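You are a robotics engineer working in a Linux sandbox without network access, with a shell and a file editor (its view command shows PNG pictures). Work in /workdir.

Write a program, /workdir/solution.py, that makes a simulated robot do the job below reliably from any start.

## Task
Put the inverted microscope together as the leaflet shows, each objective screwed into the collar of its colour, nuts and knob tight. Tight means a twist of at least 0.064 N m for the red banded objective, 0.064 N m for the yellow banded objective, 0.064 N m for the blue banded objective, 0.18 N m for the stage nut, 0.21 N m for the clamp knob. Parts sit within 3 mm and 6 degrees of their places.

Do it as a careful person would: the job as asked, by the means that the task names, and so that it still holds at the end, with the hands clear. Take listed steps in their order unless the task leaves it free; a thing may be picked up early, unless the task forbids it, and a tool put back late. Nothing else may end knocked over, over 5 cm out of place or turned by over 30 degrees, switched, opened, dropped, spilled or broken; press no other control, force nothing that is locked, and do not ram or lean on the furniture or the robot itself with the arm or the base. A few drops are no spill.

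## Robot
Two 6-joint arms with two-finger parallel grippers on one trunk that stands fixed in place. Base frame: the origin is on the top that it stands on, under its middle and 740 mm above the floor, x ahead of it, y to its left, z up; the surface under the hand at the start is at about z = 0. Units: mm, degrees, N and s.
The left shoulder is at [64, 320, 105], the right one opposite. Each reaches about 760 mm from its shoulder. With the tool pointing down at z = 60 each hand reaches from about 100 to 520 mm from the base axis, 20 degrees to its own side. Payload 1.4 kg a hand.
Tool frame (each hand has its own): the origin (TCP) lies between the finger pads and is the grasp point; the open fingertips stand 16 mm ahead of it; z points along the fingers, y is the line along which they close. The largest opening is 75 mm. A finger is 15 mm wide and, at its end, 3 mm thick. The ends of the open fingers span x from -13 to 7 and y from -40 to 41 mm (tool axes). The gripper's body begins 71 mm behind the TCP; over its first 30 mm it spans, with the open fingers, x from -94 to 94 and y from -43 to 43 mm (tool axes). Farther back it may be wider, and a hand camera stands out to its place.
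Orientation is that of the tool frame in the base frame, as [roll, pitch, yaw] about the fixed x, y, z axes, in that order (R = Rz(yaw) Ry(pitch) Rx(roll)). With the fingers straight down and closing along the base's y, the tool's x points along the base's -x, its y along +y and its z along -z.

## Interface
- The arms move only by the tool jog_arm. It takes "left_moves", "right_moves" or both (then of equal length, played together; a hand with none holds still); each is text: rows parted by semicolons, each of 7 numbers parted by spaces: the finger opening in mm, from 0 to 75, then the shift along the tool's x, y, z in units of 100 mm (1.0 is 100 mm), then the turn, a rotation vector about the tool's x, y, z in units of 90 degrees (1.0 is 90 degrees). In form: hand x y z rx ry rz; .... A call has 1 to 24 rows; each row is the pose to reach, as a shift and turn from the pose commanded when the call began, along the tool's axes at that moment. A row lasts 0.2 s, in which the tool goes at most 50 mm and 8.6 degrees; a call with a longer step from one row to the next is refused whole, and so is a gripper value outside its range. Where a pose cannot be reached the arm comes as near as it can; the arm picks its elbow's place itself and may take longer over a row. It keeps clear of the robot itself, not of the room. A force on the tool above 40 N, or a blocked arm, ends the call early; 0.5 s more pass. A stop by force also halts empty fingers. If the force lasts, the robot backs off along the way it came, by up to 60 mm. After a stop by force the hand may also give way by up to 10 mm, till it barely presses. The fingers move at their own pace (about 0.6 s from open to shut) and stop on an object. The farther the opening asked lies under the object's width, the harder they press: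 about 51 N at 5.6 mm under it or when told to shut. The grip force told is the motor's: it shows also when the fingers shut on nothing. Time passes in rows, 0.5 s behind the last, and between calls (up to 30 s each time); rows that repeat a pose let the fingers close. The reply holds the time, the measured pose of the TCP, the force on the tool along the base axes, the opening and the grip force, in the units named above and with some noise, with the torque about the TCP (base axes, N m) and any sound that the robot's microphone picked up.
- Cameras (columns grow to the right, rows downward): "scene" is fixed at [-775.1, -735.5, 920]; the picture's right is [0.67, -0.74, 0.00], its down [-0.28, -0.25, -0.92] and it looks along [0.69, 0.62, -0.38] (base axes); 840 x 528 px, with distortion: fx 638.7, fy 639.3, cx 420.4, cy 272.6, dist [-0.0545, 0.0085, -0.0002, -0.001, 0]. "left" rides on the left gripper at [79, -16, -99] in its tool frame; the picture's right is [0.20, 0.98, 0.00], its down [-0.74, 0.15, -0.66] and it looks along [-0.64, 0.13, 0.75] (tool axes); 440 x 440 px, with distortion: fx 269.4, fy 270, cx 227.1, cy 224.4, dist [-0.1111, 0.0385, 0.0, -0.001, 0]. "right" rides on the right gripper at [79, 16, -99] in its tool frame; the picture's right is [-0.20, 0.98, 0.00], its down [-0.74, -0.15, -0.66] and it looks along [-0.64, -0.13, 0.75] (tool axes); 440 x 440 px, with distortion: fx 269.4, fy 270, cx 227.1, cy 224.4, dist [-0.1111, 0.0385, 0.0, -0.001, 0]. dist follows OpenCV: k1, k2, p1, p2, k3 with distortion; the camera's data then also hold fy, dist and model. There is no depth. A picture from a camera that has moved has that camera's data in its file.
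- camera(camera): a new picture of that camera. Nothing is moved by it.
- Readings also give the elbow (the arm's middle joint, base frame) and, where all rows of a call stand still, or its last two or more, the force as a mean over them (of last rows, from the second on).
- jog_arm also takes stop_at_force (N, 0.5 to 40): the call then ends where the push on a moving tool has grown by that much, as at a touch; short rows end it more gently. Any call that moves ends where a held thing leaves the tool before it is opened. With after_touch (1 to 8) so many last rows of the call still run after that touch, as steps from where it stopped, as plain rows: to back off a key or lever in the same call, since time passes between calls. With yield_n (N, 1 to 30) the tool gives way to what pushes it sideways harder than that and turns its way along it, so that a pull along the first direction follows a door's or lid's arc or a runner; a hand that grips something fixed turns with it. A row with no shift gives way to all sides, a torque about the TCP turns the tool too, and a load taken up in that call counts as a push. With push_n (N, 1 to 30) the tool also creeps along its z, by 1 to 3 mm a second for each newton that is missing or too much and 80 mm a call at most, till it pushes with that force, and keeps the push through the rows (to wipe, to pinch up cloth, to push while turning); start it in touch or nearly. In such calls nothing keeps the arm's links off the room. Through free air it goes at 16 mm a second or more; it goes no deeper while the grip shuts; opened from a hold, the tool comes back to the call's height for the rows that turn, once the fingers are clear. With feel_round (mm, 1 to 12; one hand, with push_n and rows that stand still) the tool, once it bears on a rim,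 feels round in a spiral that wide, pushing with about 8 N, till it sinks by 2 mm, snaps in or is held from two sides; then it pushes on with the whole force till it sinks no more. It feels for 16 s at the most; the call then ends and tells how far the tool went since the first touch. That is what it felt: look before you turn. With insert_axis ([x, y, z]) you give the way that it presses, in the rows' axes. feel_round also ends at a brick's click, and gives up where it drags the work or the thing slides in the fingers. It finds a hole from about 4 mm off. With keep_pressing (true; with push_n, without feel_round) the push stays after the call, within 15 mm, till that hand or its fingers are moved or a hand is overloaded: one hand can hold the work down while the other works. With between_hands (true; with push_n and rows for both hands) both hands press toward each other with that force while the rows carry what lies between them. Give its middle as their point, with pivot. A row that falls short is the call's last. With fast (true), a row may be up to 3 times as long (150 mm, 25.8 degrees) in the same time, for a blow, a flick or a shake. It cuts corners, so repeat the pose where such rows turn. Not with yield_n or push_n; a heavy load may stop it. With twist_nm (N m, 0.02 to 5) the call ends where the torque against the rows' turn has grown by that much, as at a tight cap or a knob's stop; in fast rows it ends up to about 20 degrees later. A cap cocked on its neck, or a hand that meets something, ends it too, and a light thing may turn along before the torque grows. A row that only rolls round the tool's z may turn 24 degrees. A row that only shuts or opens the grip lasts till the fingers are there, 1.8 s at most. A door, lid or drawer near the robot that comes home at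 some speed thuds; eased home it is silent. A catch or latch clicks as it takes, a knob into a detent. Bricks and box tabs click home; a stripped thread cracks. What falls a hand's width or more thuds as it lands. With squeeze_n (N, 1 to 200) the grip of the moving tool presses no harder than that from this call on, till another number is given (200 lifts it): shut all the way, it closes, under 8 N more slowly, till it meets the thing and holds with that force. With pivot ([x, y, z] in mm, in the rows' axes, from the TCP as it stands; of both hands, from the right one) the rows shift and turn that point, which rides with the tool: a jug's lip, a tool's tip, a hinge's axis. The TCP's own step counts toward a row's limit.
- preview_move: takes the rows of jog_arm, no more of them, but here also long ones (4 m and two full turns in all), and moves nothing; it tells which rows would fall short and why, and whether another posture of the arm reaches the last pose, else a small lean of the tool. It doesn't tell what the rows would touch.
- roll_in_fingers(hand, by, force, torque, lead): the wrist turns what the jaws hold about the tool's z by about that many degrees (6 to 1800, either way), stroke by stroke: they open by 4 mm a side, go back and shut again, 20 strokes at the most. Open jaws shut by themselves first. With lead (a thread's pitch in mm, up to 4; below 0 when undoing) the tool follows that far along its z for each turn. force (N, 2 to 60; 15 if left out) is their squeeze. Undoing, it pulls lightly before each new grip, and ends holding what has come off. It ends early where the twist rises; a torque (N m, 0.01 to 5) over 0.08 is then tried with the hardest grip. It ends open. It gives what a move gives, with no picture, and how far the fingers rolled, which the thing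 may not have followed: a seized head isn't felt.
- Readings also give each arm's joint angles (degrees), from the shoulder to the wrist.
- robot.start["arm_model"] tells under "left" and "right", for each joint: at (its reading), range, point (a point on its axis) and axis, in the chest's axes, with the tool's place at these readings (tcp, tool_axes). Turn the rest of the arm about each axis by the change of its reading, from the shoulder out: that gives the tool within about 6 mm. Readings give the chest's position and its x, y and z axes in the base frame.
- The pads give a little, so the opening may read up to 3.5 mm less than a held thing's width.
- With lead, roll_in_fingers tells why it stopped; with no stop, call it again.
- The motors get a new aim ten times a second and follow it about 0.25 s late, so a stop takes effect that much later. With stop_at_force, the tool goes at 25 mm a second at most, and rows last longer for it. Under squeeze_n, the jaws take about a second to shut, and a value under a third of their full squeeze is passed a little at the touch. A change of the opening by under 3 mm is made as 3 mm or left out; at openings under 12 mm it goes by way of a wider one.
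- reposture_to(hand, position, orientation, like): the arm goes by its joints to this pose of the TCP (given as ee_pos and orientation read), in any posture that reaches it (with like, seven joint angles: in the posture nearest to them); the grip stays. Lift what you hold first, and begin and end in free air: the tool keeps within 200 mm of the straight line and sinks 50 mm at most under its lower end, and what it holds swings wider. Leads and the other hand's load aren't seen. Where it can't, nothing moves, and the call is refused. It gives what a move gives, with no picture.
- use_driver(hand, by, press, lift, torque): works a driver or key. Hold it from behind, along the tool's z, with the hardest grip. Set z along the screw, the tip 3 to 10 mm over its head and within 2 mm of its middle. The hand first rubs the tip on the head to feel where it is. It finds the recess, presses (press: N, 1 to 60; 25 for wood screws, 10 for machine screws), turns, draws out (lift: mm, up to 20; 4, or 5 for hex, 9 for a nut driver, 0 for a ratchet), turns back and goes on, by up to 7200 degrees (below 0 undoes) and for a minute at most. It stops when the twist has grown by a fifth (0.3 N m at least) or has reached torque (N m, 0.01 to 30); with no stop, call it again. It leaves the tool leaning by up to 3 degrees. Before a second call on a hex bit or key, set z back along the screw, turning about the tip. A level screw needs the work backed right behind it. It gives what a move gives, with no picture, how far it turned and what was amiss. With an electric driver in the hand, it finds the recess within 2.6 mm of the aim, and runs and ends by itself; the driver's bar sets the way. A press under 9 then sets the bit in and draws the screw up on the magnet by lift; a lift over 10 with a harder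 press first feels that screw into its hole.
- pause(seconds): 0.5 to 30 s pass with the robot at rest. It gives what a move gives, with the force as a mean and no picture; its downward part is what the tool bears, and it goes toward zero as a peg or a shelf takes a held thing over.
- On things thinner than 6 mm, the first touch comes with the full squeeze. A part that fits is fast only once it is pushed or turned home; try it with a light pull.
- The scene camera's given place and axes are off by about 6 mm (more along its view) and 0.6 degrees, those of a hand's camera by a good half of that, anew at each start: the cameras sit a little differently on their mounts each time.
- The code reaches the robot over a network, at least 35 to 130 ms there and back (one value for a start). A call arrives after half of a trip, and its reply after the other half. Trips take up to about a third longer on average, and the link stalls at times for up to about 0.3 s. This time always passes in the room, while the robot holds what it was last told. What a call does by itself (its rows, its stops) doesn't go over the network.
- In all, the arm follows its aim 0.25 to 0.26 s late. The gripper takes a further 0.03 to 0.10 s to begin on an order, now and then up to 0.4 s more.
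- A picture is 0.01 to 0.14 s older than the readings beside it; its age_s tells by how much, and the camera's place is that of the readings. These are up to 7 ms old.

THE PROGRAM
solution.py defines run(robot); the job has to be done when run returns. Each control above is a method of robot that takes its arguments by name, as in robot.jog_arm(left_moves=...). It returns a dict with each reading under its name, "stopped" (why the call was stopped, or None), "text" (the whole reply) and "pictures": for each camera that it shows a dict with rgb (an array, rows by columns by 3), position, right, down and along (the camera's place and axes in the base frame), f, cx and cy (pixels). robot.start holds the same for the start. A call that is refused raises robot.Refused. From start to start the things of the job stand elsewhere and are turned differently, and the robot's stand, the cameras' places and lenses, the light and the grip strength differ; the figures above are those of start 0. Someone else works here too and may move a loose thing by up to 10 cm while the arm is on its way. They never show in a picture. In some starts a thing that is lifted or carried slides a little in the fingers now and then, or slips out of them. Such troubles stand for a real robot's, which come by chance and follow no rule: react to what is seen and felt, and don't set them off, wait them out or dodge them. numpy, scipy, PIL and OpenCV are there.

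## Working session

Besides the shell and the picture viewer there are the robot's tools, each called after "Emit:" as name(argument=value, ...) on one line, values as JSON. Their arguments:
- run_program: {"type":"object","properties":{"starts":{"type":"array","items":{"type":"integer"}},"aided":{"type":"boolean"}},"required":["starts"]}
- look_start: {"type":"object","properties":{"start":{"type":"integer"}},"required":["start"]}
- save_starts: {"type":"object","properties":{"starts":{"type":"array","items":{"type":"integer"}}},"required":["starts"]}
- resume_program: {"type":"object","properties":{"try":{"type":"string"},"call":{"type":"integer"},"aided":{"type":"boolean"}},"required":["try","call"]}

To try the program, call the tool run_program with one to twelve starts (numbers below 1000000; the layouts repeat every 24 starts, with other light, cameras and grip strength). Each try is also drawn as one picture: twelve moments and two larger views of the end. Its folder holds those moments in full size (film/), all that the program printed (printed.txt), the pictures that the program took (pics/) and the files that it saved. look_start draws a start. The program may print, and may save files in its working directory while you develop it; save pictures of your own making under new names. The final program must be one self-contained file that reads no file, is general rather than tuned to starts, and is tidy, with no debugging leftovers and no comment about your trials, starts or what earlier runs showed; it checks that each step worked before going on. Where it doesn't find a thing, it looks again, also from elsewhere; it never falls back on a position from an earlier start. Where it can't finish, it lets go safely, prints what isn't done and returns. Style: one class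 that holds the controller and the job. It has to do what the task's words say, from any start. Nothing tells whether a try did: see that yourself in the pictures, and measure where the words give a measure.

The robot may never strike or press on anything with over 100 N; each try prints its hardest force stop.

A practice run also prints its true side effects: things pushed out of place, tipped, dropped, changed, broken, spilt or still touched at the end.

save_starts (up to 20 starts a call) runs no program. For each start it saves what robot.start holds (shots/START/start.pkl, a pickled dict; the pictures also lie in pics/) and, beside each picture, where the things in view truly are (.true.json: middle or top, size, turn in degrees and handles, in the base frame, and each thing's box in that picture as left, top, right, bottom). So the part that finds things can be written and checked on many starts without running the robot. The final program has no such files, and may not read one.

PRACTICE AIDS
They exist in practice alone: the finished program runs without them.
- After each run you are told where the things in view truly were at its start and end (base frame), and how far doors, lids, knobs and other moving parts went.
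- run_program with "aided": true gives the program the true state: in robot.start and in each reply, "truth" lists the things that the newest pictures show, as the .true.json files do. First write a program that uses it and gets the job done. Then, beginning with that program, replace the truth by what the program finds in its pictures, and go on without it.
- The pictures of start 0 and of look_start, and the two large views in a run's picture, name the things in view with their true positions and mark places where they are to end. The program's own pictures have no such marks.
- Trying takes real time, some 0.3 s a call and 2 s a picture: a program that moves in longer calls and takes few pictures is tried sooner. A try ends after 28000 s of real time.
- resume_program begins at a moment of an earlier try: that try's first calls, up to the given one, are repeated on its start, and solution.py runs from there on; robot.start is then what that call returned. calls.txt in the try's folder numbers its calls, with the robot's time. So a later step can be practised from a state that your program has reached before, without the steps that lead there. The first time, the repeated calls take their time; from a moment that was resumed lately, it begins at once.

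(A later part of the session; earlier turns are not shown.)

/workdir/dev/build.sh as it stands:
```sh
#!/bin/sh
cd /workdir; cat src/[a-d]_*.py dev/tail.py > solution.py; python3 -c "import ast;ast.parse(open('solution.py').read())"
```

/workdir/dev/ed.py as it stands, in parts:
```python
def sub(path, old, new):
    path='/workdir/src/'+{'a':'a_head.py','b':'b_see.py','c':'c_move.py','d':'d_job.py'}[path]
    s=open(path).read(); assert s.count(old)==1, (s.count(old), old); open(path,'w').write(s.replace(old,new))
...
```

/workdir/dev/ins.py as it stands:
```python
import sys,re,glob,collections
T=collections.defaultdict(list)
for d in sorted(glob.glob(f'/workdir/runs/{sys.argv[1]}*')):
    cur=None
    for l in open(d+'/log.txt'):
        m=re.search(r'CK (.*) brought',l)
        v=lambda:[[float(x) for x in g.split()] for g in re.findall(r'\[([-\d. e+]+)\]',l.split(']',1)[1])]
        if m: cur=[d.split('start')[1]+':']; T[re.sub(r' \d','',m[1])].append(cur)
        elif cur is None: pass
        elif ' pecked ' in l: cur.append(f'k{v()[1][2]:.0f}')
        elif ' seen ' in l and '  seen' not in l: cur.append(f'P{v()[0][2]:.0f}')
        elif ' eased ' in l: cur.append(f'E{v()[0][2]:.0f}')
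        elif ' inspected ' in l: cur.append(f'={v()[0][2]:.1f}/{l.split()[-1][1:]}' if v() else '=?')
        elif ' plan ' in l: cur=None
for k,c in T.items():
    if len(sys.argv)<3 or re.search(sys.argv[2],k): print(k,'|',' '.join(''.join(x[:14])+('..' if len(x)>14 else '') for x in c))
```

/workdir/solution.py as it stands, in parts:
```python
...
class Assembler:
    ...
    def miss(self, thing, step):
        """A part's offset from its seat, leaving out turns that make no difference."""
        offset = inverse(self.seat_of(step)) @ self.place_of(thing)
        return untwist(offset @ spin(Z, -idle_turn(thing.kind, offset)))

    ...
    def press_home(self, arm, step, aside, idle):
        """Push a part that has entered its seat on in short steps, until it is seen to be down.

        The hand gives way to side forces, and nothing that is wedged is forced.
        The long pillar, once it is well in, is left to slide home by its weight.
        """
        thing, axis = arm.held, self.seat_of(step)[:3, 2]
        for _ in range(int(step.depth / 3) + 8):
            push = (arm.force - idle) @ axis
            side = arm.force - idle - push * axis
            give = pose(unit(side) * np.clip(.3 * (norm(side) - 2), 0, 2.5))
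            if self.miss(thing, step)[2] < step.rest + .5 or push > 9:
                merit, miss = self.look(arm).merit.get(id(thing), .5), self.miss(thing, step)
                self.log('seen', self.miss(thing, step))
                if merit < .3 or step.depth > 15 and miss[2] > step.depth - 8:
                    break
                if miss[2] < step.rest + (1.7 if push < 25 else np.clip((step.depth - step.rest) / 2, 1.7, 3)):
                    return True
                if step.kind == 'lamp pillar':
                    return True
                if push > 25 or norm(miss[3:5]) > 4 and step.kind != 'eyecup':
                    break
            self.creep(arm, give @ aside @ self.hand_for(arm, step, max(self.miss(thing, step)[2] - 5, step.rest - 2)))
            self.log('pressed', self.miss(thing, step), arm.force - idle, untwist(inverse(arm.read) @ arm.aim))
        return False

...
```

```bash
cd /workdir; cat src/c_move.py; cat dev/tail.py
```

```text
    # ------------------------------------------------------------ moving

    def joints_for(self, arm, tools):
        """Joint readings that truly put a hand at some poses, and the degrees they have to spare."""
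        read = tools
        for _ in range(3):
            read = read @ inverse(chain(arm.base, solve(arm.base, read)[0], self.state[arm.slots])[-1]) @ tools
        return solve(arm.base, read)

    def reading_for(self, arm, tools):
        return chain(arm.base, self.joints_for(arm, tools)[0])[-1]

    def jog(self, arm, reads, hold=0, **options):
        """Send a hand through poses as its motors read them. Returns why it was stopped, if it was."""
        reads = np.array([arm.aim] * (arm.opening != arm.opened) + [*reads] + [reads[-1]] * hold)
        arm.opened = arm.opening
        for first in range(0, len(reads), 24):
            rows = untwist(inverse(arm.aim) @ reads[first:first + 24]) / np.repeat([100, 90], 3)
            text = ';'.join(' '.join(f'{value:.5f}' for value in (arm.opening, *row)) for row in rows)
            reply = self.robot.jog_arm(**{arm.name + '_moves': text}, **options)
            self.note(reply)
            arm.aim, arm.parked = reads[first + len(rows) - 1], False
            short = any(words in reply['text'] for words in ('out of reach', 'short by'))
            if reply['stopped'] or short or 'push_n' in options:
                arm.aim = arm.read
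            if self.check_load(arm):
                raise RuntimeError('a part slipped out of the fingers')
            if short:
                self.shun(arm, 'the arm could not follow its path')
            if reply['stopped']:
                return reply['stopped']
        return None

    @staticmethod
    def shun(arm, trouble):
        """Give up a move, and keep away from the arm's present posture from now on."""
        arm.blocked = np.vstack([arm.blocked, solve(arm.base, arm.read)[0]])
        raise RuntimeError(trouble)

    def check_load(self, arm):
        """Tell whether a hand has lost its load; that then has to be found again."""
        lost = arm.held and arm.gap < arm.least_gap
        if lost:
            self.forget(arm.held)
            arm.held.fell, arm.held = True, None
        return lost

    def follow(self, arm, tools, pace=1., hold=2, **options):
        """Take a hand smoothly along closely spaced poses as read."""
        steps = untwist(inverse(tools[:-1]) @ tools[1:])
        length = np.r_[0, np.cumsum(np.maximum(norm(steps[:, :3]) / 36, norm(steps[:, 3:]) / 7) / pace + 1e-9)]
        rows = int(length[-1] + min(2, 1.5 * np.sqrt(length[-1]))) + 1
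        speed = np.minimum(np.minimum(np.arange(rows) + 1, rows - np.arange(rows)), 3)
        place = np.interp(np.cumsum(speed) / speed.sum() * length[-1], length, np.arange(len(tools)))
        index = np.minimum(place.astype(int), len(steps) - 1)
        return self.jog(arm, tools[index] @ twist(steps[index] * (place - index)[:, None]), hold, **options)

    def slide(self, arm, goal, pace=.5, **options):
        """Move a hand along a straight line to a true pose."""
        start = self.tool(arm)
        way = start @ twist(np.linspace(0, 1, 6)[:, None] * untwist(inverse(start) @ goal))
        reads = self.reading_for(arm, way)
        return self.follow(arm, np.array([arm.aim, *reads[1:]]), pace, **options)

    def creep(self, arm, goal):
        """Move a hand slowly by what it lacks to a true pose, adding to whatever push it has."""
        lacking = inverse(arm.read) @ self.reading_for(arm, goal)
        self.follow(arm, np.array([arm.aim, arm.aim @ lacking]), .06, hold=1)

    def back_off(self, arm, length):
        """Leave a part or a seat the way the hand came, as far as the arm reaches."""
        goals = shift(arm.way_out, np.linspace(0, length, 12)) @ self.tool(arm)
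        reached = np.cumprod(self.joints_for(arm, goals)[1] > -1).sum()
        self.slide(arm, goals[max(reached - 1, 0)], hold=1)

    def set_fingers(self, arm, opening, squeeze=200):
        arm.opening = float(np.clip(opening, 0, 75))
        self.jog(arm, [arm.aim], 0 if opening else 2, squeeze_n=squeeze)

    def room(self, arm, joints, gap, things, floor, held=None):
        """Least free room round an arm at stacks of joint readings. `held` is a ball cover of its load."""
        frames = chain(arm.base, joints, self.state[arm.slots])
        balls = np.vstack([hand_balls(gap, arm.mount)] + [held] * (held is not None))
        hand, links = carry(frames[-1], balls[:, :3]), link_balls(frames)
        points, radii = np.concatenate([hand, links[..., 9:, :]], -2), np.r_[balls[:, 3], LINK_BALLS[9:, 4]]
        own = np.concatenate([links[..., :9, :], np.broadcast_to(LINK_BALLS[:9, 4:], links[..., :9, :1].shape)], -1)
        fixed = np.vstack([TRUNK] + [FOOT_PLATE + [*other.base[:3, 3], 0] for other in self.arms])
        over_floor = points[..., 2] - floor - 8 * np.r_[(balls[:, 2] < -60) & (balls[:, 3] > 1), LINK_BALLS[9:, 4] > 0]
        rooms = [(np.minimum(self.distance_to(things, points) - 8 * (radii > 15), over_floor) - radii).min(-1),
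                 (self.distance_to(things, links[..., 4:9, :]) - LINK_BALLS[4:9, 4] - 8).min(-1),
                 3 * (between(hand, balls[:, 3], own) - 18), 3 * (between(points, radii, fixed) - 22)]
        if len(arm.blocked):
            rooms.append(10 * (norm(joints[..., None, :] - arm.blocked).min(-1) - 5))
        return np.minimum.reduce(rooms)

    def free_room(self, arm, joints):
        """Room for a journey: high over things not yet found, wide of the free pillar, and with the dish level."""
        things = [thing for thing in self.known() if not self.is_arm(thing.carrier)]
        in_hand = arm.held and inverse(self.tool(arm)) @ self.place_of(arm.held)
        held = arm.held and cover(MODELS[arm.held.kind], in_hand)
        pillar = self.known('lamp pillar')
        floor = LOW if self.known('stand') and (arm.held or pillar and pillar[0].trust > 0) else HIGH
        room = self.room(arm, joints, arm.gap, things, floor - 22, held)
        if pillar and pillar[0].carrier is None:
            beside = self.room(arm, joints, arm.gap, pillar, -99, held)
            room = np.minimum(room, np.maximum(.4 * beside, beside - 35))
        if arm.held and arm.held.kind == 'culture dish':
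            lean = norm((chain(arm.base, joints, self.state[arm.slots])[-1] @ in_hand)[..., :2, 2])
            room = np.minimum(room, 4 * (13 - np.degrees(lean)))
        return room

    def route(self, arm, ends, margin):
        """The shortest way between two postures through random raised ones that keeps some margin, as straight legs."""
        upright = arm.held is not None and arm.held.kind == 'culture dish'
        share = self.random.choice([0, 0, .15, .3, .5, .7, .85, 1, 1], (400, 1))
        tools = chain(arm.base, ends[0] + share * (ends[1] - ends[0]))[-1]
        outward = unit((tools[:, :3, 3] - arm.base[:3, 3]) * [1, 1, 0])
        offsets = self.random.uniform((-170, -60, 0, 0, -50), (50, 60, 190, 35 * (not upright), 50), (400, 5))
        out, side, up, lean, turn = (offsets * self.random.uniform(.2, 1.2, (400, 1))).T[..., None]
        tools[:, :3, :3] = (pose(turn=-lean * np.cross(Z, outward)) @ pose(turn=turn * Z) @ tools)[:, :3, :3]
        tools[:, :3, 3] += out * outward + side * np.cross(Z, outward) + up * Z
        vias, spare = solve(arm.base, tools)
        vias = vias[spare > 2]
        nodes = np.r_[ends, vias[self.free_room(arm, vias) > margin + 2][:70]]
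        tips, rooms = chain(arm.base, ends)[-1][:, :3, 3], self.free_room(arm, ends)
        lengths = norm((nodes[:, None] - nodes) * [7, 6, 6, 4, 3, 1.5]) + 30
        legs = {}
        while len(legs) < 250:
            before = shortest_path(lengths, directed=False, indices=0, return_predecessors=True)[1]
            if before[1] < 0:
                break
            way = [1]
            while way[0]:
                way.insert(0, before[way[0]])
            unchecked = [leg for leg in zip(way, way[1:]) if leg not in legs]
            if not unchecked:
                self.log('travel', arm.name, nodes[way].round(), len(legs), rooms, margin)
                return [legs[leg] for leg in zip(way, way[1:])]
            a, b = unchecked[0]
            joints = legs[a, b] = np.linspace(nodes[a], nodes[b], 3 + int(lengths[a, b] / 14))
            gone = norm(chain(arm.base, joints)[-1][:, None, :3, 3] - tips)
            if (self.free_room(arm, joints) < np.minimum((rooms - 2 + margin * gone / 100).min(1), margin)).any():
                lengths[a, b] = lengths[b, a] = 0
        return None

    def travel(self, arm, goal):
        """Take a hand round all things to a true pose."""
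        end, spare = self.joints_for(arm, goal)
        if spare < 0:
            raise RuntimeError('a pose is out of reach')
        ends = np.array([solve(arm.base, arm.read)[0], end])
        legs = next(filter(None, (self.route(arm, ends, margin) for margin in (20, 16, 12, 9, 7, 5))), None)
        if not legs:
            raise RuntimeError('there is no free way for the arm')
        arm.aim, arm.way_out = arm.read, None
        for leg in legs:
            if self.follow(arm, chain(arm.base, leg)[-1], .6 if arm.held else 1, 2 * (leg is legs[-1])):
                self.shun(arm, 'the arm met something on its way')

    def lookout(self, arm, heading, reach, height, pitch, turn=0):
        """A pose of the hand in the axes of its arm; all numbers may be stacks."""
        place = np.multiply.outer(reach, X) + np.multiply.outer(height, Z)
        return arm.base @ spin(Z, heading) @ pose(place) @ spin(Z, turn) @ spin(Y, 180 - np.asarray(pitch))

    def park(self, arm):
        if not arm.parked:
            self.travel(arm, self.lookout(arm, 95 if arm.name == 'left' else -30, 240, 225, 22))
            arm.parked = True

    def give_way_to(self, arm):
        self.park(self.arms[arm is self.arms[0]])

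    # ------------------------------------------------------------ searching

    def sight(self, arm, cameras, points, hidden=False):
        """How well a hand's camera shows some points from each of many poses, from 0 to 1."""
        local = carry(inverse(cameras), points)
        pixel = project(arm.view, local)
        u, v = np.moveaxis(np.clip(pixel, 0, np.array(arm.view.open.shape[::-1]) - 1).astype(int), -1, 0)
        steep = (cameras[..., None, 2, 3] - points[:, 2]) / norm(local)
        value = arm.inner[v, u] * (local[..., 2] > 60) * np.clip(1.7 - norm(local) / 300, 0, 1) * np.clip(3 * steep - .6, 0, 1)
        if hidden:
            scene = [(MODELS[thing.kind], inverse(cameras) @ self.place_of(thing)) for thing in self.known()]
            shown = np.flatnonzero(value)
            value[shown] *= cast(scene, unit(local[shown]))[0] > norm(local[shown]) - 45
        return value

    def vantage(self, arm, points, weights):
        """Go to where a hand's camera best shows some points, and look."""
        here = solve(arm.base, arm.read)[0]
        first = -90 if arm.name == 'left' else -15
        near = 480 if self.known('leaflet') else 260
        tools = self.lookout(arm, *self.random.uniform((first, 130, 90, 0, -75), (100, near, 250, 40, 75), (900, 5)).T)
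        joints, spare = self.joints_for(arm, tools)
        keep = spare > 3
        keep[keep] = self.free_room(arm, joints[keep]) > 22 + min(self.doubt(arm, arm.read), 20)
        if not keep.any():
            raise RuntimeError('there is no free place to look from')
        tools, cameras = tools[keep], tools[keep] @ arm.mount
        ease = self.random.uniform(.85, 1, len(tools)) / (1 + abs(joints[keep] - here)[:, 0] / 200)
        best = np.argsort(-self.sight(arm, cameras, points) @ weights * ease)[:10]
        gains = [self.sight(arm, cameras[i], points, True) @ weights * ease[i] for i in best]
        self.travel(arm, tools[best[np.argmax(gains)]])
        return self.look(arm)

    def doubt(self, arm, tool, thing=None):
        """Spread of a hand's true place at a pose, as seen from a thing if one is given."""
        errors = self.state[arm.slots] + .01 * np.eye(len(arm.slots) + 1, len(arm.slots), -1)
        tips = chain(arm.base, solve(arm.base, tool)[0], errors)[-1][:, :3, 3]
        slope = np.zeros((3, len(self.state)))
        slope[:, arm.slots] = (tips[1:] - tips[0]).T / .01
        if thing:
            motion = self.motions(self.state)[id(thing)]
            slope -= motion[:3] + np.cross(motion[3:].T, tips[0]).T
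        return np.sqrt(np.trace(slope @ self.cov @ slope.T))

    def explore(self):
        """Look at what is left unsearched of the table, and again at things that were seen only once."""
        arm, lost = self.arms[0], any(thing.frame is None for thing in self.things)
        unsure = [carry(self.place_of(thing), [MODELS[thing.kind].centre])[0] for thing in self.known()
                  if thing.trust < 1 and thing.carrier is None and thing.kind != 'leaflet']
        stand = self.known('stand')
        centre = self.place_of(stand[0])[:3, 3] if stand else arm.base[:3, 3] + 250 * X
        weights = self.unseen * np.exp(-(norm(self.cells - centre) / 480) ** 4) * (self.distance_to(self.known(), self.cells) > 0)
        self.searching = True
        self.give_way_to(arm)
        self.vantage(arm, np.vstack([self.cells, *unsure]), np.r_[weights * lost, [8] * len(unsure)])

    def survey(self):
        """Calibrate both cameras and find everything."""
        for arm in self.arms:
            arm.view = self.picture(arm)
            self.calibrate_mount(arm.view)
            border = np.pad(self.picture(arm).open[1:-1, 1:-1], 1).astype(np.uint8)
            arm.inner = np.clip(cv2.distanceTransform(border, cv2.DIST_L2, 3) / 25 - .3, 0, 1)
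            here = self.tool(arm)
            heading = solve(arm.base, arm.read)[0][0]
            self.slide(arm, shift(Z, 225 - here[2, 3]) @ here @ pose(turn=-24 * spin(Z, heading)[:3, 1] @ here[:3, :3]), 1)
        left, right = self.arms
        self.park(right)
        for heading, reach in ((0, 140), (20, 140), (-15, 200), (10, 180), (-30, 140), (40, 140), (-8, 130)):
            if not (self.known('stand') and self.known('leaflet')):
                self.travel(left, self.lookout(left, heading, reach, 215, 26))
                self.look(left)
        for count in range(30):
            if all(thing.frame is not None and (thing.trust > 0 or thing.kind == 'leaflet' or count > 12) for thing in self.things):
                break
            self.explore()
        if not self.known('stand'):
            raise RuntimeError('the stand cannot be found')
        self.fitted['stand'] = self.known('stand')[0]
        self.log('CK', 'survey')


# ================= development only =================
import os, pickle, time, traceback
np.set_printoptions(precision=2, suppress=True, linewidth=200)
_print=print
def print(*a,**k):
    with open('log.txt','a') as f: _print(*a,file=f)
class Proxy:
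    def __init__(s, robot, n=0):
        s.r=robot; s.start=robot.start; s.Refused=robot.Refused; s.n=n; s.t=robot.start.get('t',0); s.replies=[]
    def __getattr__(s, name):
        def call(**kw):
            o=getattr(s.r,name)(**kw); s.n+=1; s.t=o.get('t',s.t); s.last=o
            s.replies.append((s.n,name,kw,{k:v for k,v in o.items() if k!='pictures'}))
            ex=[x for x in o['text'].split('\n') if x.strip() and not x.startswith(('stops so far','left_','right_','t:','chest','left joints','right joints'))]
            if name!='camera' and (ex or o['stopped']): print(f'   [{s.n}] TEXT',[x[:110] for x in ex] or o['stopped'])
            return o
        return call
def overlay_(A,view,scale=2):
    im=cv2.resize((np.clip(view.image/np.percentile(view.image[:250],95)*.85,0,1)**.8*255).astype('uint8'),None,fx=scale,fy=scale,interpolation=cv2.INTER_CUBIC)
    sc=A.scene(view.arm,A.state); e=trace(view,sc,range(len(sc)),4)
    for u in (e.pixel+.5)*scale-.5: cv2.circle(im,(int(u[0]*16),int(u[1]*16)),12,(255,0,255),-1,cv2.LINE_AA,4)
    return np.ascontiguousarray(im[:400*scale][::-1,::-1,::-1])
def dump_(A,path):
    d={k:v for k,v in vars(A).items() if k!='robot'}
    for arm in A.arms:
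        if hasattr(arm,'view'): arm.view.maps={}
    pickle.dump((A.robot.n,d),open(path,'wb'))
LOOKS=[]; SHORT={k:(p.part.split()[0] if 'objective' in k else p.part.split()[-1])+('' if k==p.part else '~' if 'its' in k else '^') for k,p in POSTURES.items()}
def log_(A,*w):
    n=A.robot.n
    if w[0]=='look':
        os.makedirs('ov',exist_ok=True); cv2.imwrite(f'ov/{n:04d}.jpg',overlay_(A,w[1]),[1,88]); v=w[1]; w=w[:1]+w[2:]
        LOOKS.append(dict(n=n,arm=v.arm.name,gap=v.arm.gap,cam=A.camera(v.arm),tool=A.tool(v.arm),read=v.arm.read,things=[(t.kind,A.place_of(t),'hand' if A.is_arm(t.carrier) else t.carrier and t.carrier.kind,v.merit.get(id(t))) for t in A.known()]))
    if w[:2]==('CK','TROUBLE') and isinstance(w[2],ValueError): print(traceback.format_exc()[-700:])
    if w[0]=='CK':
        os.makedirs('ck',exist_ok=True); dump_(A,f'ck/{n}.pkl')
    w=[' '.join(f'{SHORT[k]}{round(100*m)}' for k,m in x) if isinstance(x,list) and x and isinstance(x[0],tuple) else x for x in w]
    print(f'[{n} {A.robot.t:.0f}s]',*[round(float(x),2) if isinstance(x,(float,np.floating)) else str(x).replace('\n','') for x in w])
Assembler.log=log_
def run(robot):
    t=time.time(); res=None
    if robot.start.get('t',0)>0 or 'arm_model' not in robot.start:
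        L=[l.split() for l in open('/workdir/dev/resume.txt') if l.strip()]; C=[pickle.load(open(l[0],'rb')) for l in L]
        k=np.argmin([sum(norm(a.read[:3,3]-robot.start[a.name+'_ee_pos']) for a in c[1]['arms']) for c in C]); res=L[k]
        n,d=C[k]; A=Assembler.__new__(Assembler); vars(A).update(d); A.robot=Proxy(robot,n); print('resumed',res)
        for th in A.things: vars(th).setdefault('part',th.kind); vars(th).setdefault('fell',False); vars(th).setdefault('last',None); vars(th).setdefault('proven',th.trust>1)
        for a in A.arms: vars(a).setdefault('least_gap',getattr(a,'width',0)-6)
    if not res: A=Assembler(Proxy(robot))
    try:
        if res and len(res)>1: exec(open(res[1]).read(),{**globals(),'A':A})
        elif os.path.exists('/workdir/dev/script.py'): exec(open('/workdir/dev/script.py').read(),{**globals(),'A':A})
        else: A.assemble()
    except Exception: print(traceback.format_exc()[-900:]); _print(traceback.format_exc()[-120:])
    pickle.dump(A.robot.replies,open('replies.pkl','wb')); dump_(A,'end.pkl'); pickle.dump(LOOKS,open('looks.pkl','wb'))
    for th in A.known(): print('END',th.kind,untwist(A.place_of(th)),th.carrier.kind if th.carrier is not None and not A.is_arm(th.carrier) else '')
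    _print('real time',round(time.time()-t),'cpu',round(time.process_time()))
```

```bash
cd /workdir; python3 dev/ins.py 035 'lamp arm' 2>&1 | cut -c1-220 | head -60; echo; grep -n -A40 "lamp arm brought" runs/037_start4/log.txt | grep -v "look left" | cut -c1-200 | head -50
```

```text
lamp arm | 11:=0.1/.69 11:k18P-1=-1.0/.7 13:=0.0/.75 13:k17P-1=-0.7/.7 15:k19P18k19P19k19P19k21k19P19k19P18k22k19.. 16:k18P19k18P18k19P16k19P18k19P18k19P16k20.. 17:=0.0/.75 17:k19P-0=-0.7/.72 18:k20P17k21k18P5P2P0=0.6/.4

39:[568 1200s] CK lamp arm brought
41-[570 1202s] lined [ 0.13  0.58 27.04 -0.14  0.16  0.47]
42-[571 1205s]   above [-2.03 -0.07 22.35 -0.18  0.02  0.76] [-1.1 -1.3  0.8]
43-[572 1207s] pecked [-1.   -0.09 -0.  ] [ 0.36 -0.4  17.97  0.12  0.05  0.07] [-1.5  0.8  3.1]
44-[573 1208s] pressed [ 0.61  0.7  15.77  1.13 -0.35  0.03] [-3.2  2.   7.6] [ 3.81  0.79  0.83 -0.15  1.26  0.26]
45-[574 1210s] pressed [-0.34  1.46 15.58  1.05 -0.68  0.34] [-6.9  1.2 12. ] [ 8.93  0.65  1.74 -0.36  2.33  0.98]
47-[575 1210s] seen [ 0.08  1.81 16.96  1.36 -1.08  0.05]
49-[578 1214s] lined [ 1.21  2.06 27.17  0.23  0.28 -0.06]
50-[579 1216s]   above [ 1.16 -1.43 24.05 -0.11  0.27 -0.38] [ 1.  -0.8  0.3]
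51-[580 1218s] pecked [-1.   -0.07 -0.  ] [-0.37 -0.28 18.13  0.3  -0.06  0.13] [ 0.3 -0.2  1.5]
52-[581 1220s] pressed [ 0.31  1.41 15.88  1.02 -0.68  0.46] [-5.6  2.   5.4] [ 4.41 -0.32  0.3  -0.05  1.34  0.91]
53-[582 1222s] pressed [-0.65 -0.9   9.31 -0.02  0.18  0.34] [-1.3  0.9 -0.4] [ 4.01 -0.53 -1.68  0.33  1.34  1.  ]
54-[583 1224s] pressed [-0.21 -1.46  4.01  0.09 -0.07  0.13] [ 0.5 -0.8  1.3] [ 3.54 -0.84 -1.61  0.39  1.44  1.12]
55-[584 1226s] pressed [-0.3  -0.95 -0.08  0.18  0.19  0.14] [-1.6 -0.2  2.4] [ 4.3  -1.08 -1.13  0.63  1.63  1.06]
57-[585 1226s] seen [-0.4  -0.12 -0.32  0.11  0.14  0.16]
58-[589 1230s] far lamp arm 0.41 0.65 0.21 0.44 [ 0.32  0.01 -0.12  0.27 -1.5   0.5 ]
60-[589 1230s] inspected [ 0.36 -0.01 -0.1   0.28 -1.55  0.57] 0.66
61-[589 1230s] CK lamp arm done
62-[589 1230s] plan clamp knob left cost 26.4 pitch 35 width 32 [ 56.  27. 100.  20.   5. -10.]
63-[589 1230s] travel left [[-58. -29. 100.  75.  39. -45.] [  1.  -5.  89.  54.  16. -18.] [ 56.  23.  90.  34.   5. -10.]] 4 [39.22 30.41] 20
66-[596 1246s] gripped 30.4 32 [-0.53 -0.19 -0.95 -0.15 -0.24 -0.41] 52.5
68-[598 1248s] in hand [-0.17  0.05 -1.61  0.03  0.28 -0.02] 30.4 [ 0.4 -0.9 -1.5]
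69-[598 1248s] travel left [[ 57.  23.  90.  34.   3.  -7.] [-10. -24.  93.  70.  -2.  -0.] [-36. -24.  94.  77.   1.  -7.]] 28 [22.4  16.46] 20
71-[602 1258s] CK clamp knob brought
73-[604 1260s] lined [-1.56 -2.74 18.71 -0.37  0.59  0.  ]
74-[605 1263s]   above [-0.64 -2.39 15.52 -0.24  0.46  0.  ] [1.5 0.2 1.3]
75-[606 1265s] pecked [-0.55  0.24 -0.  ] [ 0.1  -0.64  9.01  0.2  -0.22 -0.  ] [ 0.7 -1.3  0.8]
76-[607 1266s] pressed [ 0.46  0.01  5.46  0.48 -0.52  0.  ] [-2.1 -0.9  5.5] [ 1.26  0.62  0.69 -0.48  0.94 -0.09]
78-[608 1266s] seen [-0.01 -0.11  5.57  0.27 -0.26 -0.  ]
```

```bash
cd /workdir; cat dev/ins.py; cat dev/ed.py; cat dev/go4.py; nproc; free -g
```

```text
import sys,re,glob,collections
T=collections.defaultdict(list)
for d in sorted(glob.glob(f'/workdir/runs/{sys.argv[1]}*')):
    cur=None
    for l in open(d+'/log.txt'):
        m=re.search(r'CK (.*) brought',l)
        v=lambda:[[float(x) for x in g.split()] for g in re.findall(r'\[([-\d. e+]+)\]',l.split(']',1)[1])]
        if m: cur=[d.split('start')[1]+':']; T[re.sub(r' \d','',m[1])].append(cur)
        elif cur is None: pass
        elif ' pecked ' in l: cur.append(f'k{v()[1][2]:.0f}')
        elif ' seen ' in l and '  seen' not in l: cur.append(f'P{v()[0][2]:.0f}')
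        elif ' eased ' in l: cur.append(f'E{v()[0][2]:.0f}')
        elif ' inspected ' in l: cur.append(f'={v()[0][2]:.1f}/{l.split()[-1][1:]}' if v() else '=?')
        elif ' plan ' in l: cur=None
for k,c in T.items():
    if len(sys.argv)<3 or re.search(sys.argv[2],k): print(k,'|',' '.join(''.join(x[:14])+('..' if len(x)>14 else '') for x in c))
def sub(path, old, new):
    path='/workdir/src/'+{'a':'a_head.py','b':'b_see.py','c':'c_move.py','d':'d_job.py'}[path]
    s=open(path).read(); assert s.count(old)==1, (s.count(old), old); open(path,'w').write(s.replace(old,new))
def redef(path, name, new):
    """replace a method (or top-level def) by name"""
    import re
    path='/workdir/src/'+{'a':'a_head.py','b':'b_see.py','c':'c_move.py','d':'d_job.py'}[path]
    s=open(path).read(); m=re.search(r'^( *)def '+name+r'\(.*?(?=\n\n+ {0,4}(?:def |@|# ---|class |[A-Z_]+ = )|\Z)',s,re.S|re.M); assert m,name
    if new: s=s[:m.start()]+new.strip('\n')+s[m.end():]
    else: s=s[:m.start()]+s[m.end():].lstrip('\n')
    open(path,'w').write(s.rstrip('\n')+'\n')
for st in STEPS:
    if st.name not in A.fitted and not A.persist(A.fit,st,tries=2): break
2
               total        used        free      shared  buff/cache   available
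Mem:               3           0           3           0           0           3
Swap:              0           0           0
```

Emit:
resume_program(try="035_start16", call=460)

```text
start 16: the program ran to its end; ended at 1709 s after 380 calls; force stops 0; side effects: none; picture: runs/038_start16/film.png
truly, at the start (base frame, mm): microscope stand middle [302.0, 311.0, 66.0], turned -90.0 degrees; nosepiece middle [137.0, 475.0, 13.0], turned -89.0 degrees; stage plate middle [175.0, 61.0, 5.0], turned -94.0 degrees; dish ring middle [369.0, 530.0, 9.0], turned -81.0 degrees; culture dish middle [289.0, -86.0, 7.0], turned -118.0 degrees; lamp pillar middle [352.0, -116.0, 91.0], turned -60.0 degrees; lamp arm middle [424.0, -101.0, 11.0], turned -96.0 degrees; condenser middle [440.0, 470.0, 24.0], turned -94.0 degrees; light filter middle [205.0, -146.0, 7.0], turned -77.0 degrees; lamp housing middle [446.0, 599.0, 25.0], turned -78.0 degrees; eyepiece middle [234.0, 583.0, 27.0], turned -100.0 degrees; eyecup middle [351.0, 623.0, 10.0], turned -108.0 degrees; eyepiece middle [523.0, 597.0, 27.0], turned -120.0 degrees; eyecup middle [507.0, 666.0, 10.0], turned -88.0 degrees; red banded objective middle [186.0, 592.0, 17.0], turned -75.0 degrees; yellow banded objective middle [290.0, 545.0, 20.0], turned -54.0 degrees
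truly, at the end (base frame, mm): microscope stand middle [302.0, 311.0, 66.0], turned -90.0 degrees; nosepiece middle [302.0, 275.0, 65.0], turned -91.0 degrees; stage plate middle [302.0, 302.0, 115.0], turned -90.0 degrees; dish ring middle [302.0, 302.0, 122.0], turned -89.0 degrees; culture dish middle [303.0, 302.0, 132.0], turned -60.0 degrees; lamp pillar middle [302.0, 190.0, 141.0], turned -90.0 degrees; lamp arm middle [303.0, 251.0, 206.0], turned -90.0 degrees; lamp housing middle [303.0, 303.0, 235.0], turned -121.0 degrees; eyepiece middle [269.0, 444.0, 126.0], turned -90.0 degrees; eyecup middle [333.0, 456.0, 150.0], turned -109.0 degrees; eyepiece middle [333.0, 444.0, 126.0], turned -102.0 degrees; eyecup middle [269.0, 456.0, 150.0], turned -54.0 degrees; stage nut middle [363.0, 371.0, 127.0], turned -53.0 degrees; stage nut middle [240.0, 235.0, 127.0], turned -98.0 degrees; clamp knob middle [302.0, 191.0, 225.0], turned 167.0 degrees; tube cap middle [311.0, -675.0, 227.0], turned 25.0 degrees
real time 1658 cpu 107
```

Emit:
resume_program(try="035_start15", call=482)

```text
start 15: the program ran to its end; ended at 1721 s after 352 calls; force stops 0; side effects: none; picture: runs/039_start15/film.png
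truly, at the start (base frame, mm): microscope stand middle [341.0, 306.0, 66.0], turned -86.0 degrees; nosepiece middle [150.0, 446.0, 13.0], turned -58.0 degrees; stage plate middle [197.0, 48.0, 5.0], turned -90.0 degrees; dish ring middle [362.0, 513.0, 9.0], turned -95.0 degrees; culture dish middle [227.0, -137.0, 7.0], turned -89.0 degrees; lamp pillar middle [309.0, -79.0, 91.0], turned -86.0 degrees; lamp arm middle [495.0, -61.0, 11.0], turned -108.0 degrees; condenser middle [431.0, 501.0, 24.0], turned -84.0 degrees; light filter middle [162.0, -168.0, 7.0], turned -87.0 degrees; lamp housing middle [516.0, 582.0, 25.0], turned -122.0 degrees; eyepiece middle [449.0, 637.0, 27.0], turned -94.0 degrees; eyecup middle [283.0, 515.0, 10.0], turned -71.0 degrees; eyepiece middle [544.0, 681.0, 27.0], turned -124.0 degrees; eyecup middle [276.0, 746.0, 10.0], turned -69.0 degrees; red banded objective middle [174.0, 617.0, 17.0], turned -118.0 degrees; yellow banded objective middle [261.0, 624.0, 20.0], turned -52.0 degrees
truly, at the end (base frame, mm): microscope stand middle [341.0, 306.0, 66.0], turned -86.0 degrees; nosepiece middle [344.0, 269.0, 65.0], turned -88.0 degrees; stage plate middle [343.0, 297.0, 115.0], turned -86.0 degrees; dish ring middle [343.0, 297.0, 122.0], turned -124.0 degrees; culture dish middle [344.0, 297.0, 132.0], turned -9.0 degrees; lamp pillar middle [350.0, 186.0, 141.0], turned -86.0 degrees; lamp arm middle [346.0, 246.0, 206.0], turned -86.0 degrees; condenser middle [343.0, 298.0, 198.0], turned -66.0 degrees; lamp housing middle [344.0, 299.0, 235.0], turned -146.0 degrees; eyepiece middle [363.0, 441.0, 126.0], turned -89.0 degrees; eyecup middle [362.0, 452.0, 150.0], turned -52.0 degrees; eyepiece middle [300.0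, 436.0, 126.0], turned -107.0 degrees; eyecup middle [299.0, 448.0, 150.0], turned -88.0 degrees; stage nut middle [285.0, 226.0, 127.0], turned -148.0 degrees; stage nut middle [399.0, 369.0, 127.0], turned -98.0 degrees; clamp knob middle [350.0, 186.0, 225.0], turned -156.0 degrees
real time 1541 cpu 85
```

```bash
cd /workdir; python3 dev/ins.py 038; echo; python3 dev/ins.py 039; for r in 038_start16 039_start15; do grep -E "TROUBLE|forget|relay" runs/$r/log.txt; grep -A25 "lamp arm brought" runs/$r/log.txt | grep -v "look left" | cut -c1-170 | head -22; done
```

```text
lamp pillar | 16:=-0.1/.81 16:k47P-0=-0.1/.76
lamp arm | 16:k16P-0=-0.0/.57
clamp knob | 16:k9P6=5.7/.84=-0.3/.6
condenser | 16:k32P2P2P2P0=0.4/.74
light filter | 16:k3P1=1.3/.6
lamp housing | 16:k8P0=0.3/.74
eyepiece | 16:k18P1=0.1/.68 16:k18P1=0.4/.7
eyecup | 16:k8P8P1=-0.5/.88 16:k8P0=-0.6/.89

lamp pillar | 15:k46P25=0.0/.65
lamp arm | 15:k18P-0=-0.1/.6
clamp knob | 15:k10P6=5.6/.76=-0.1/.66
condenser | 15:k32P2P2P2P2P2P0=1.0/.71
light filter | 15:k3P0=0.3/.71
lamp housing | 15:k10P0=0.3/.7
eyepiece | 15:k17P1=0.1/.66 15:k20P0=0.4/.71
eyecup | 15:k6P-0=-0.7/.85 15:k8P8P8P-0=-0.8/.86
[460 1007s] relay lamp pillar [288.94   5.88   0.     0.     0.    64.85] inf 22.69
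[478 1048s] CK lamp pillar relayed
[523 1129s] CK lamp arm brought
[525 1132s] lined [-2.29 -1.14 27.27 -0.63  0.56  0.28]
[526 1135s]   above [-1.49 -2.09 23.35 -0.23  0.16  0.05] [-0.7  0.5 -0.4]
[527 1137s] pecked [-1.   -0.09 -0.  ] [ 0.4  -0.78 16.29 -0.24  0.04 -0.  ] [ 0.1 -0.4 -0.2]
[528 1138s] pressed [ 0.87 -0.93 11.13  0.26  0.01 -0.11] [ 0.2 -0.9  1.1] [-0.44  1.1  -0.77 -0.05  0.02 -0.1 ]
[529 1140s] pressed [ 0.35 -0.12  6.07 -0.05 -0.17  0.06] [-1.1  1.2 -3.5] [ 0.1   1.26 -1.49 -0.12 -0.02  0.07]
[530 1142s] pressed [ 0.7  -1.07  1.17  0.25 -0.12 -0.16] [ 2.4 -0.6  1.1] [ 0.03  1.78 -1.32 -0.31  0.24  0.07]
[531 1144s] pressed [-0.55  0.22 -0.6   0.35 -0.2   0.06] [ 0.  -1.5  4.5] [ 1.58  0.99 -1.16 -0.37  0.59  0.26]
[532 1144s] seen [-0.36  0.39 -0.42  0.2  -0.06  0.2 ]
[536 1149s] far lamp arm 0.52 0.64 0.32 0.44 [ 0.3   0.09 -0.09  0.27 -1.51 -0.13]
[536 1149s] inspected [-0.12  0.11 -0.04  0.22 -0.16  0.49] 0.57
[536 1149s] CK lamp arm done
[536 1149s] plan clamp knob left cost 25.1 pitch 40 width 32 [ 66.  16. 116.  13. -19.  27.]
[536 1149s] travel left [[-37. -26. 100.  61.  27. -24.] [ 33. -16.  99.  34.   0.   5.] [ 65.  11. 107.  28. -18.  27.]] 16 [38.47 30.16] 20
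[542 1164s] gripped 30.7 32 [2.54 0.56 0.   0.09 0.13 0.56] 58.1
[544 1166s] in hand [ 1.9   0.01  0.25 -0.15  0.02  0.13] 30.7 [-0.4  0.4 -1.7]
[544 1166s] travel left [[ 65.  12. 106.  28. -20.  28.] [-12. -21.  89.  61.   5.   0.] [-27. -20.  93.  69.   7.  -8.]] 17 [22.18 16.46] 20
[548 1176s] CK clamp knob brought
[521 1152s] CK lamp arm brought
[523 1154s] lined [ 0.33 -0.19 29.21 -0.29 -0.09  0.1 ]
[524 1157s]   above [-0.46 -0.76 23.02 -0.24  0.11  0.03] [ 1.1 -0.9  0.3]
[525 1159s] pecked [-0.98 -0.18  0.  ] [ 1.96 -1.8  18.02  0.23  0.22 -0.01] [ 2.1 -0.4  0.7]
[526 1161s] pressed [-0.66 -0.21 13.16 -0.05 -0.46  0.05] [ 0.5 -2.1  0.5] [ 0.75  0.9   0.87 -0.14  0.19  0.2 ]
[527 1163s] pressed [ 0.68 -1.17  6.95  0.06 -0.39 -0.28] [-0.6  0.7 -0.2] [-0.31  1.28  0.06 -0.6   0.23  0.3 ]
[528 1164s] pressed [ 0.76 -1.04  3.36  0.15  0.03 -0.14] [-0.2  0.3  0. ] [ 0.62  1.91  1.13 -0.68  0.39  0.19]
[529 1166s] pressed [ 0.42 -0.25 -0.32  0.15 -0.12  0.02] [-1.2  0.9  1.2] [ 2.    2.18  1.54 -0.75  0.53  0.29]
[530 1166s] seen [-0.09  0.14 -0.1   0.21 -0.14  0.03]
[534 1171s] far lamp arm 0.38 0.53 0.19 0.36 [ 0.21  0.15 -0.11  0.44 -1.48 -0.13]
[534 1171s] inspected [ 0.21  0.18 -0.12  0.48 -1.49 -0.11] 0.6
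[534 1171s] CK lamp arm done
[534 1171s] plan clamp knob left cost 23.23 pitch 35 width 32 [ 50.  17. 114.  17.   1.   2.]
[534 1171s] travel left [[-31. -11.  87.  65.  27. -26.] [ 38.  -2.  97.  45.  -4.  11.] [ 50.  12. 104.  32.   1.   2.]] 19 [43.96 30.29] 20
[542 1188s] gripped 31.1 32 [-1.02 -0.05 -1.46  0.23  0.06  0.13] 60.4
[544 1190s] in hand [-1.02 -0.01 -2.1   0.13  0.25 -0.09] 31.1 [ 0.5 -0.5 -1.2]
[544 1190s] travel left [[ 49.  12. 104.  30.   2.   1.] [ -2.  -2.  71.  60.   3.  -0.] [-23.  -5.  81.  73.   9. -11.]] 33 [23.78 16.46] 20
[547 1200s] CK clamp knob brought
```

```bash
cd /workdir; for r in 038_start16 039_start15; do grep -A40 "condenser brought" runs/$r/log.txt | grep -v "look left" | cut -c1-170 | sed '/condenser done/q'; grep END runs/$r/log.txt | tail -12; done
```

```text
[666 1417s] CK condenser brought
[668 1419s] lined [ 0.72 -3.56 41.84 -0.96 -0.04 -0.  ]
[669 1422s]   above [ 0.82 -1.34 38.5  -0.59  0.02  0.  ] [0.7 0.7 1.3]
[670 1424s] pecked [0. 0. 0.] [-0.26 -0.01 31.69  0.11 -0.15 -0.  ] [1.  0.  1.8]
[671 1426s] pressed [-0.71  0.79 26.35  0.1  -0.15 -0.  ] [-0.1 -0.9 -0.4] [-0.11 -1.15 -1.08 -0.14  0.21  0.32]
[672 1428s] pressed [ 0.04 -0.01 22.07  0.11  0.32  0.  ] [0.2 0.3 0. ] [ 0.27 -0.87 -0.48 -0.09  0.33 -0.13]
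[673 1430s] pressed [-0.72  0.11 16.55  0.11  0.15  0.  ] [ 0.1 -2.1  0.7] [-0.05 -1.39 -0.93  0.27  0.42  0.05]
[674 1431s] pressed [-0.28  0.23 11.58 -0.09 -0.15  0.  ] [-1.8 -2.4 -4.6] [ 0.24 -1.85 -1.12  0.11  0.34  0.11]
[675 1433s] pressed [ 0.86 -0.07  7.69 -0.2  -0.15 -0.  ] [ 0.4 -0.2  0.3] [ 1.19 -1.39 -0.4  -0.13  0.15  0.05]
[676 1435s] pressed [-0.56  0.13  2.45  0.23  0.22 -0.  ] [-0.3 -0.6  0.2] [ 0.96 -1.68 -0.61  0.43  0.35  0.38]
[677 1436s] pressed [-0.1   1.53  1.15  0.92  0.29 -0.  ] [-2.9 -1.6  4.7] [ 3.4  -1.7   1.2   0.46  1.28 -0.07]
[678 1438s] pressed [-0.04  2.56 -0.51  0.62  0.29 -0.  ] [-5.6 -0.8  4.1] [ 6.14 -1.81  0.73  0.72  1.9  -0.24]
[679 1438s] seen [-0.31  1.51  2.31  0.88  0.46  0.  ]
[680 1441s] pressed [-0.78  1.78  1.38  1.11  0.32 -0.  ] [-4.5 -0.5 10.7] [ 9.84 -2.61  1.77  0.96  2.97 -0.46]
[681 1441s] seen [-0.38  1.46  2.25  0.75  0.41 -0.  ]
[682 1444s] pressed [-0.68  2.    1.25  0.9   0.05 -0.  ] [-7.7 -1.3 14.5] [13.65 -3.67  2.78  1.02  3.82 -0.58]
[683 1444s] seen [-0.35  1.43  2.13  0.57  0.18  0.  ]
[684 1447s] pressed [ 0.08  1.94 -0.57  0.79  0.14  0.  ] [-10.3  -1.   20.1] [16.99 -3.87  2.03  0.88  4.59 -1.09]
[685 1447s] seen [-0.22  1.91  0.02  0.32  0.59 -0.  ]
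[689 1454s] inspected [-0.2  -0.12  0.39  0.01  0.02 -0.  ] 0.74
[689 1454s] CK condenser done
END dish ring [303.41 300.43 113.17   0.28  -0.18 -89.6 ] stage plate
END culture dish [303.9  300.81 125.03   0.21  -0.25 -89.55] dish ring
END lamp pillar [303.29 188.43  49.74  -0.3   -0.23 -89.89] stand
END lamp arm [303.64 188.99 195.51  -0.45  -0.39 -90.3 ] lamp pillar
END clamp knob [303.52 189.42 217.46  -0.19  -0.22 -89.76] lamp pillar
END condenser [304.29 301.57 174.99  -0.04  -0.6  -90.55] lamp arm
END light filter [303.71 301.79 218.68  -0.02  -0.68 -90.53] condenser
END lamp housing [304.28 301.54 211.09  -0.36  -0.26 -90.31] lamp arm
END eyepiece [334.9  431.5  102.5  -20.11 -19.82 -88.29] stand
END eyepiece [270.62 431.36 102.16 -19.68 -20.   -88.52] stand
END eyecup [334.82 450.25 141.5  -20.02 -19.8  -88.41] eyepiece
END eyecup [270.43 449.88 141.45 -19.69 -19.99 -88.52] eyepiece
[655 1424s] CK condenser brought
[657 1427s] lined [-0.29 -2.38 40.04 -0.64  0.06  0.  ]
[658 1430s]   above [ 0.16 -0.65 37.38 -0.35  0.25 -0.  ] [1.1 0.1 1.1]
[659 1431s] pecked [0. 0. 0.] [-0.86  0.52 32.36  0.07 -0.21 -0.  ] [ 1.7 -0.6  0.5]
[660 1433s] pressed [ 0.1   0.09 27.38  0.15  0.27  0.  ] [ 0.3  0.  -0.6] [ 0.4  -0.65 -0.19 -0.03  0.22 -0.11]
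[661 1435s] pressed [ 0.2   0.39 21.76 -0.24  0.1  -0.  ] [ 0.3 -0.2 -0.3] [ 0.57 -0.36 -0.97  0.1  -0.02 -0.13]
[662 1437s] pressed [-0.75  0.25 18.15 -0.03 -0.06  0.  ] [ 0.3 -0.9  0.8] [ 1.63 -1.14 -0.06  0.22 -0.06  0.12]
[663 1439s] pressed [ 0.78  0.44 11.87 -0.05 -0.07  0.  ] [ 0.3 -0.2 -0.2] [ 1.24 -0.42 -1.34  0.11 -0.1   0.08]
[664 1440s] pressed [-0.72  0.03  7.09  0.27 -0.14  0.  ] [-0.4 -0.9  0.3] [ 1.15 -1.21 -1.14  0.08  0.16  0.28]
[665 1442s] pressed [-0.13  0.06  2.66  0.36  0.02  0.  ] [-0.6  0.4 -2.2] [ 1.27 -1.34 -0.65 -0.02  0.51  0.15]
[666 1444s] pressed [-0.36  1.69  1.5   0.86  0.11  0.  ] [-1.2 -0.6  5.7] [ 4.09 -1.66  1.24  0.04  1.37  0.06]
[667 1446s] pressed [-0.57  2.12  0.96  0.75  0.27 -0.  ] [-4.1  0.   8.7] [ 7.02 -2.06  2.41  0.26  2.13 -0.07]
[668 1447s] pressed [-0.89  2.54 -0.78  0.25  0.25  0.  ] [-5.5 -1.  10.5] [10.08 -2.65  1.44  0.52  2.39 -0.14]
[669 1447s] seen [-0.45  1.42  2.26  0.61  0.42 -0.  ]
[670 1450s] pressed [ 0.95  2.01  0.65  1.01  0.35 -0.  ] [-4.9  0.4 11.2] [13.76 -2.11  1.93  0.58  3.5  -0.49]
[671 1450s] seen [-0.36  1.45  2.21  0.75  0.37 -0.  ]
[672 1453s] pressed [-0.89  1.9   1.3   0.84  0.42 -0.  ] [-7.3  0.1 14. ] [17.47 -2.8   2.95  0.92  4.37 -0.65]
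[673 1453s] seen [-0.41  1.36  2.15  0.48  0.47 -0.  ]
[674 1456s] pressed [-0.6   1.84  1.    0.99  0.25  0.  ] [-8.6 -0.9 18.2] [21.75 -3.19  2.91  1.04  5.36 -0.75]
[675 1456s] seen [-0.35  1.42  1.91  0.58  0.31  0.  ]
[676 1459s] pressed [-0.28  1.15 -1.1   0.85  0.09  0.  ] [-8.9  0.3 20.9] [24.38 -3.45  1.65  0.99  6.25 -0.82]
[677 1459s] seen [-0.2   1.68  1.83  0.8   0.04 -0.  ]
[678 1462s] pressed [ 0.14  2.4   1.61  0.91 -0.14 -0.  ] [-10.7  -0.3  20.1] [29.18 -3.53  1.65  0.67  7.26 -0.78]
[679 1462s] seen [-0.27  1.8   0.48  0.23  0.34  0.  ]
[683 1468s] inspected [ 0.08 -0.09  1.02  0.02  0.31  0.  ] 0.71
[683 1468s] CK condenser done
END dish ring [352.22 295.98 113.22   0.22  -0.24 -85.66] stage plate
END culture dish [352.58 296.37 124.99   0.16  -0.2  -85.67] dish ring
END lamp pillar [358.78 184.27  49.61  -0.17  -0.21 -85.79] stand
END lamp arm [358.86 184.72 195.41  -0.63  -0.22 -86.36] lamp pillar
END clamp knob [358.57 184.99 217.46  -0.21  -0.31 -84.99] lamp pillar
END condenser [351.99 296.93 174.84  -0.14  -0.38 -86.19] lamp arm
END light filter [351.77 297.09 217.63  -0.24  -0.35 -86.13] condenser
END lamp housing [351.89 297.34 210.93  -0.44  -0.24 -86.36] lamp arm
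END eyepiece [373.14 428.91 102.34 -19.36 -19.88 -83.36] stand
END eyepiece [309.28 423.89 102.19 -19.06 -20.22 -84.16] stand
END eyecup [372.01 447.53 141.16 -19.36 -19.82 -83.19] eyepiece
END eyecup [307.83 442.42 141.22 -19.03 -20.24 -84.15] eyepiece
```

```bash
cd /workdir; for d in runs/02[4-9]_* runs/03[0-9]_*; do [ -f $d/log.txt ] && grep -B6 "slipped out" $d/log.txt | grep -E "gripped|in hand|travel|brought|lined|pecked|pressed|forget|slipped" | awk -v d=$(basename $d) '{ if ($0 ~ /slipped/) {print d, $1, last, "|", fg; last=""} else if ($0 ~ /forget/) {fg=$4" "$5} else {last=$3" "$4} }'; done | sort | uniq | cut -c1-150
```

```text
032_start14 Trouble:  | dish ring
032_start14 [401 gripped 56.2 | dish ring
032_start4 Trouble:  | lamp arm
032_start4 [650 pressed [-2.09 | lamp arm
032_start5 Trouble:  | eyepiece 
032_start5 Trouble:  | nosepiece 
032_start5 [47 travel left | nosepiece 
032_start5 [791 travel left | eyepiece 
032_start9 Trouble:  | eyecup 
032_start9 Trouble:  | lamp pillar
032_start9 [495 gripped 31.7 | lamp pillar
032_start9 [855 gripped 4.8 | eyecup 
035_start11 Trouble:  | red objective
035_start11 [61 gripped 20.9 | red objective
035_start3 Trouble:  | yellow objective
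035_start3 [110 gripped 21.1 | yellow objective
035_start5 Trouble:  | lamp pillar
035_start5 [459 gripped 31.6 | lamp pillar
```

```bash
cd /workdir; grep -h "TROUBLE" runs/032_*/log.txt runs/035_*/log.txt | sed 's/^\[[^]]*\] CK TROUBLE //' | sort | uniq -c | sort -rn | head -40
```

```text
      9 the arm met something on its way
      9 a part slipped out of the fingers
      7 there is no grip for the yellow objective on its side
      4 the stage nut is not where it was
      3 the stage nut 2 cannot be found
      3 the lamp arm does not find its seat
      3 the fingers missed the eyecup
      3 the eyepiece 2 cannot be found
      3 no grip takes the lamp arm to its seat
      2 the stand is not where it was
      2 the lamp arm is not where it was
      2 the lamp arm cannot be found
      1 the stage nut 2 does not sit well
      1 the lamp pillar is not where it was
      1 the fingers met something beside the lamp arm
      1 the eyepiece is not where it was
      1 the dish ring is not where it was
      1 no grip takes the eyepiece 2 to its seat
```

```bash
cd /workdir/dev; python3 - <<'E'
from ed import *
sub('d',"""                if miss[2] < step.rest + (1.7 if push < 25 else np.clip((step.depth - step.rest) / 2, 1.7, 3)):
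                    return True
                if step.kind == 'lamp pillar':
                    return True
""","""                allowed = np.interp(push, (9, 22), (1.7, np.clip((step.depth - step.rest) / 2, 1.7, 3)))
                if miss[2] < step.rest + allowed or step.kind == 'lamp pillar':
                    return True
""")
sub('c',"if reply['stopped'] or short or 'push_n' in options:","if reply['stopped'] or short:")
E
cd ..; dev/build.sh; grep -n "push_n" solution.py; df -h /workdir | tail -1; du -sh runs
```

```text
/dev/vda        252G   18G   64G  22% /
16G	runs
```

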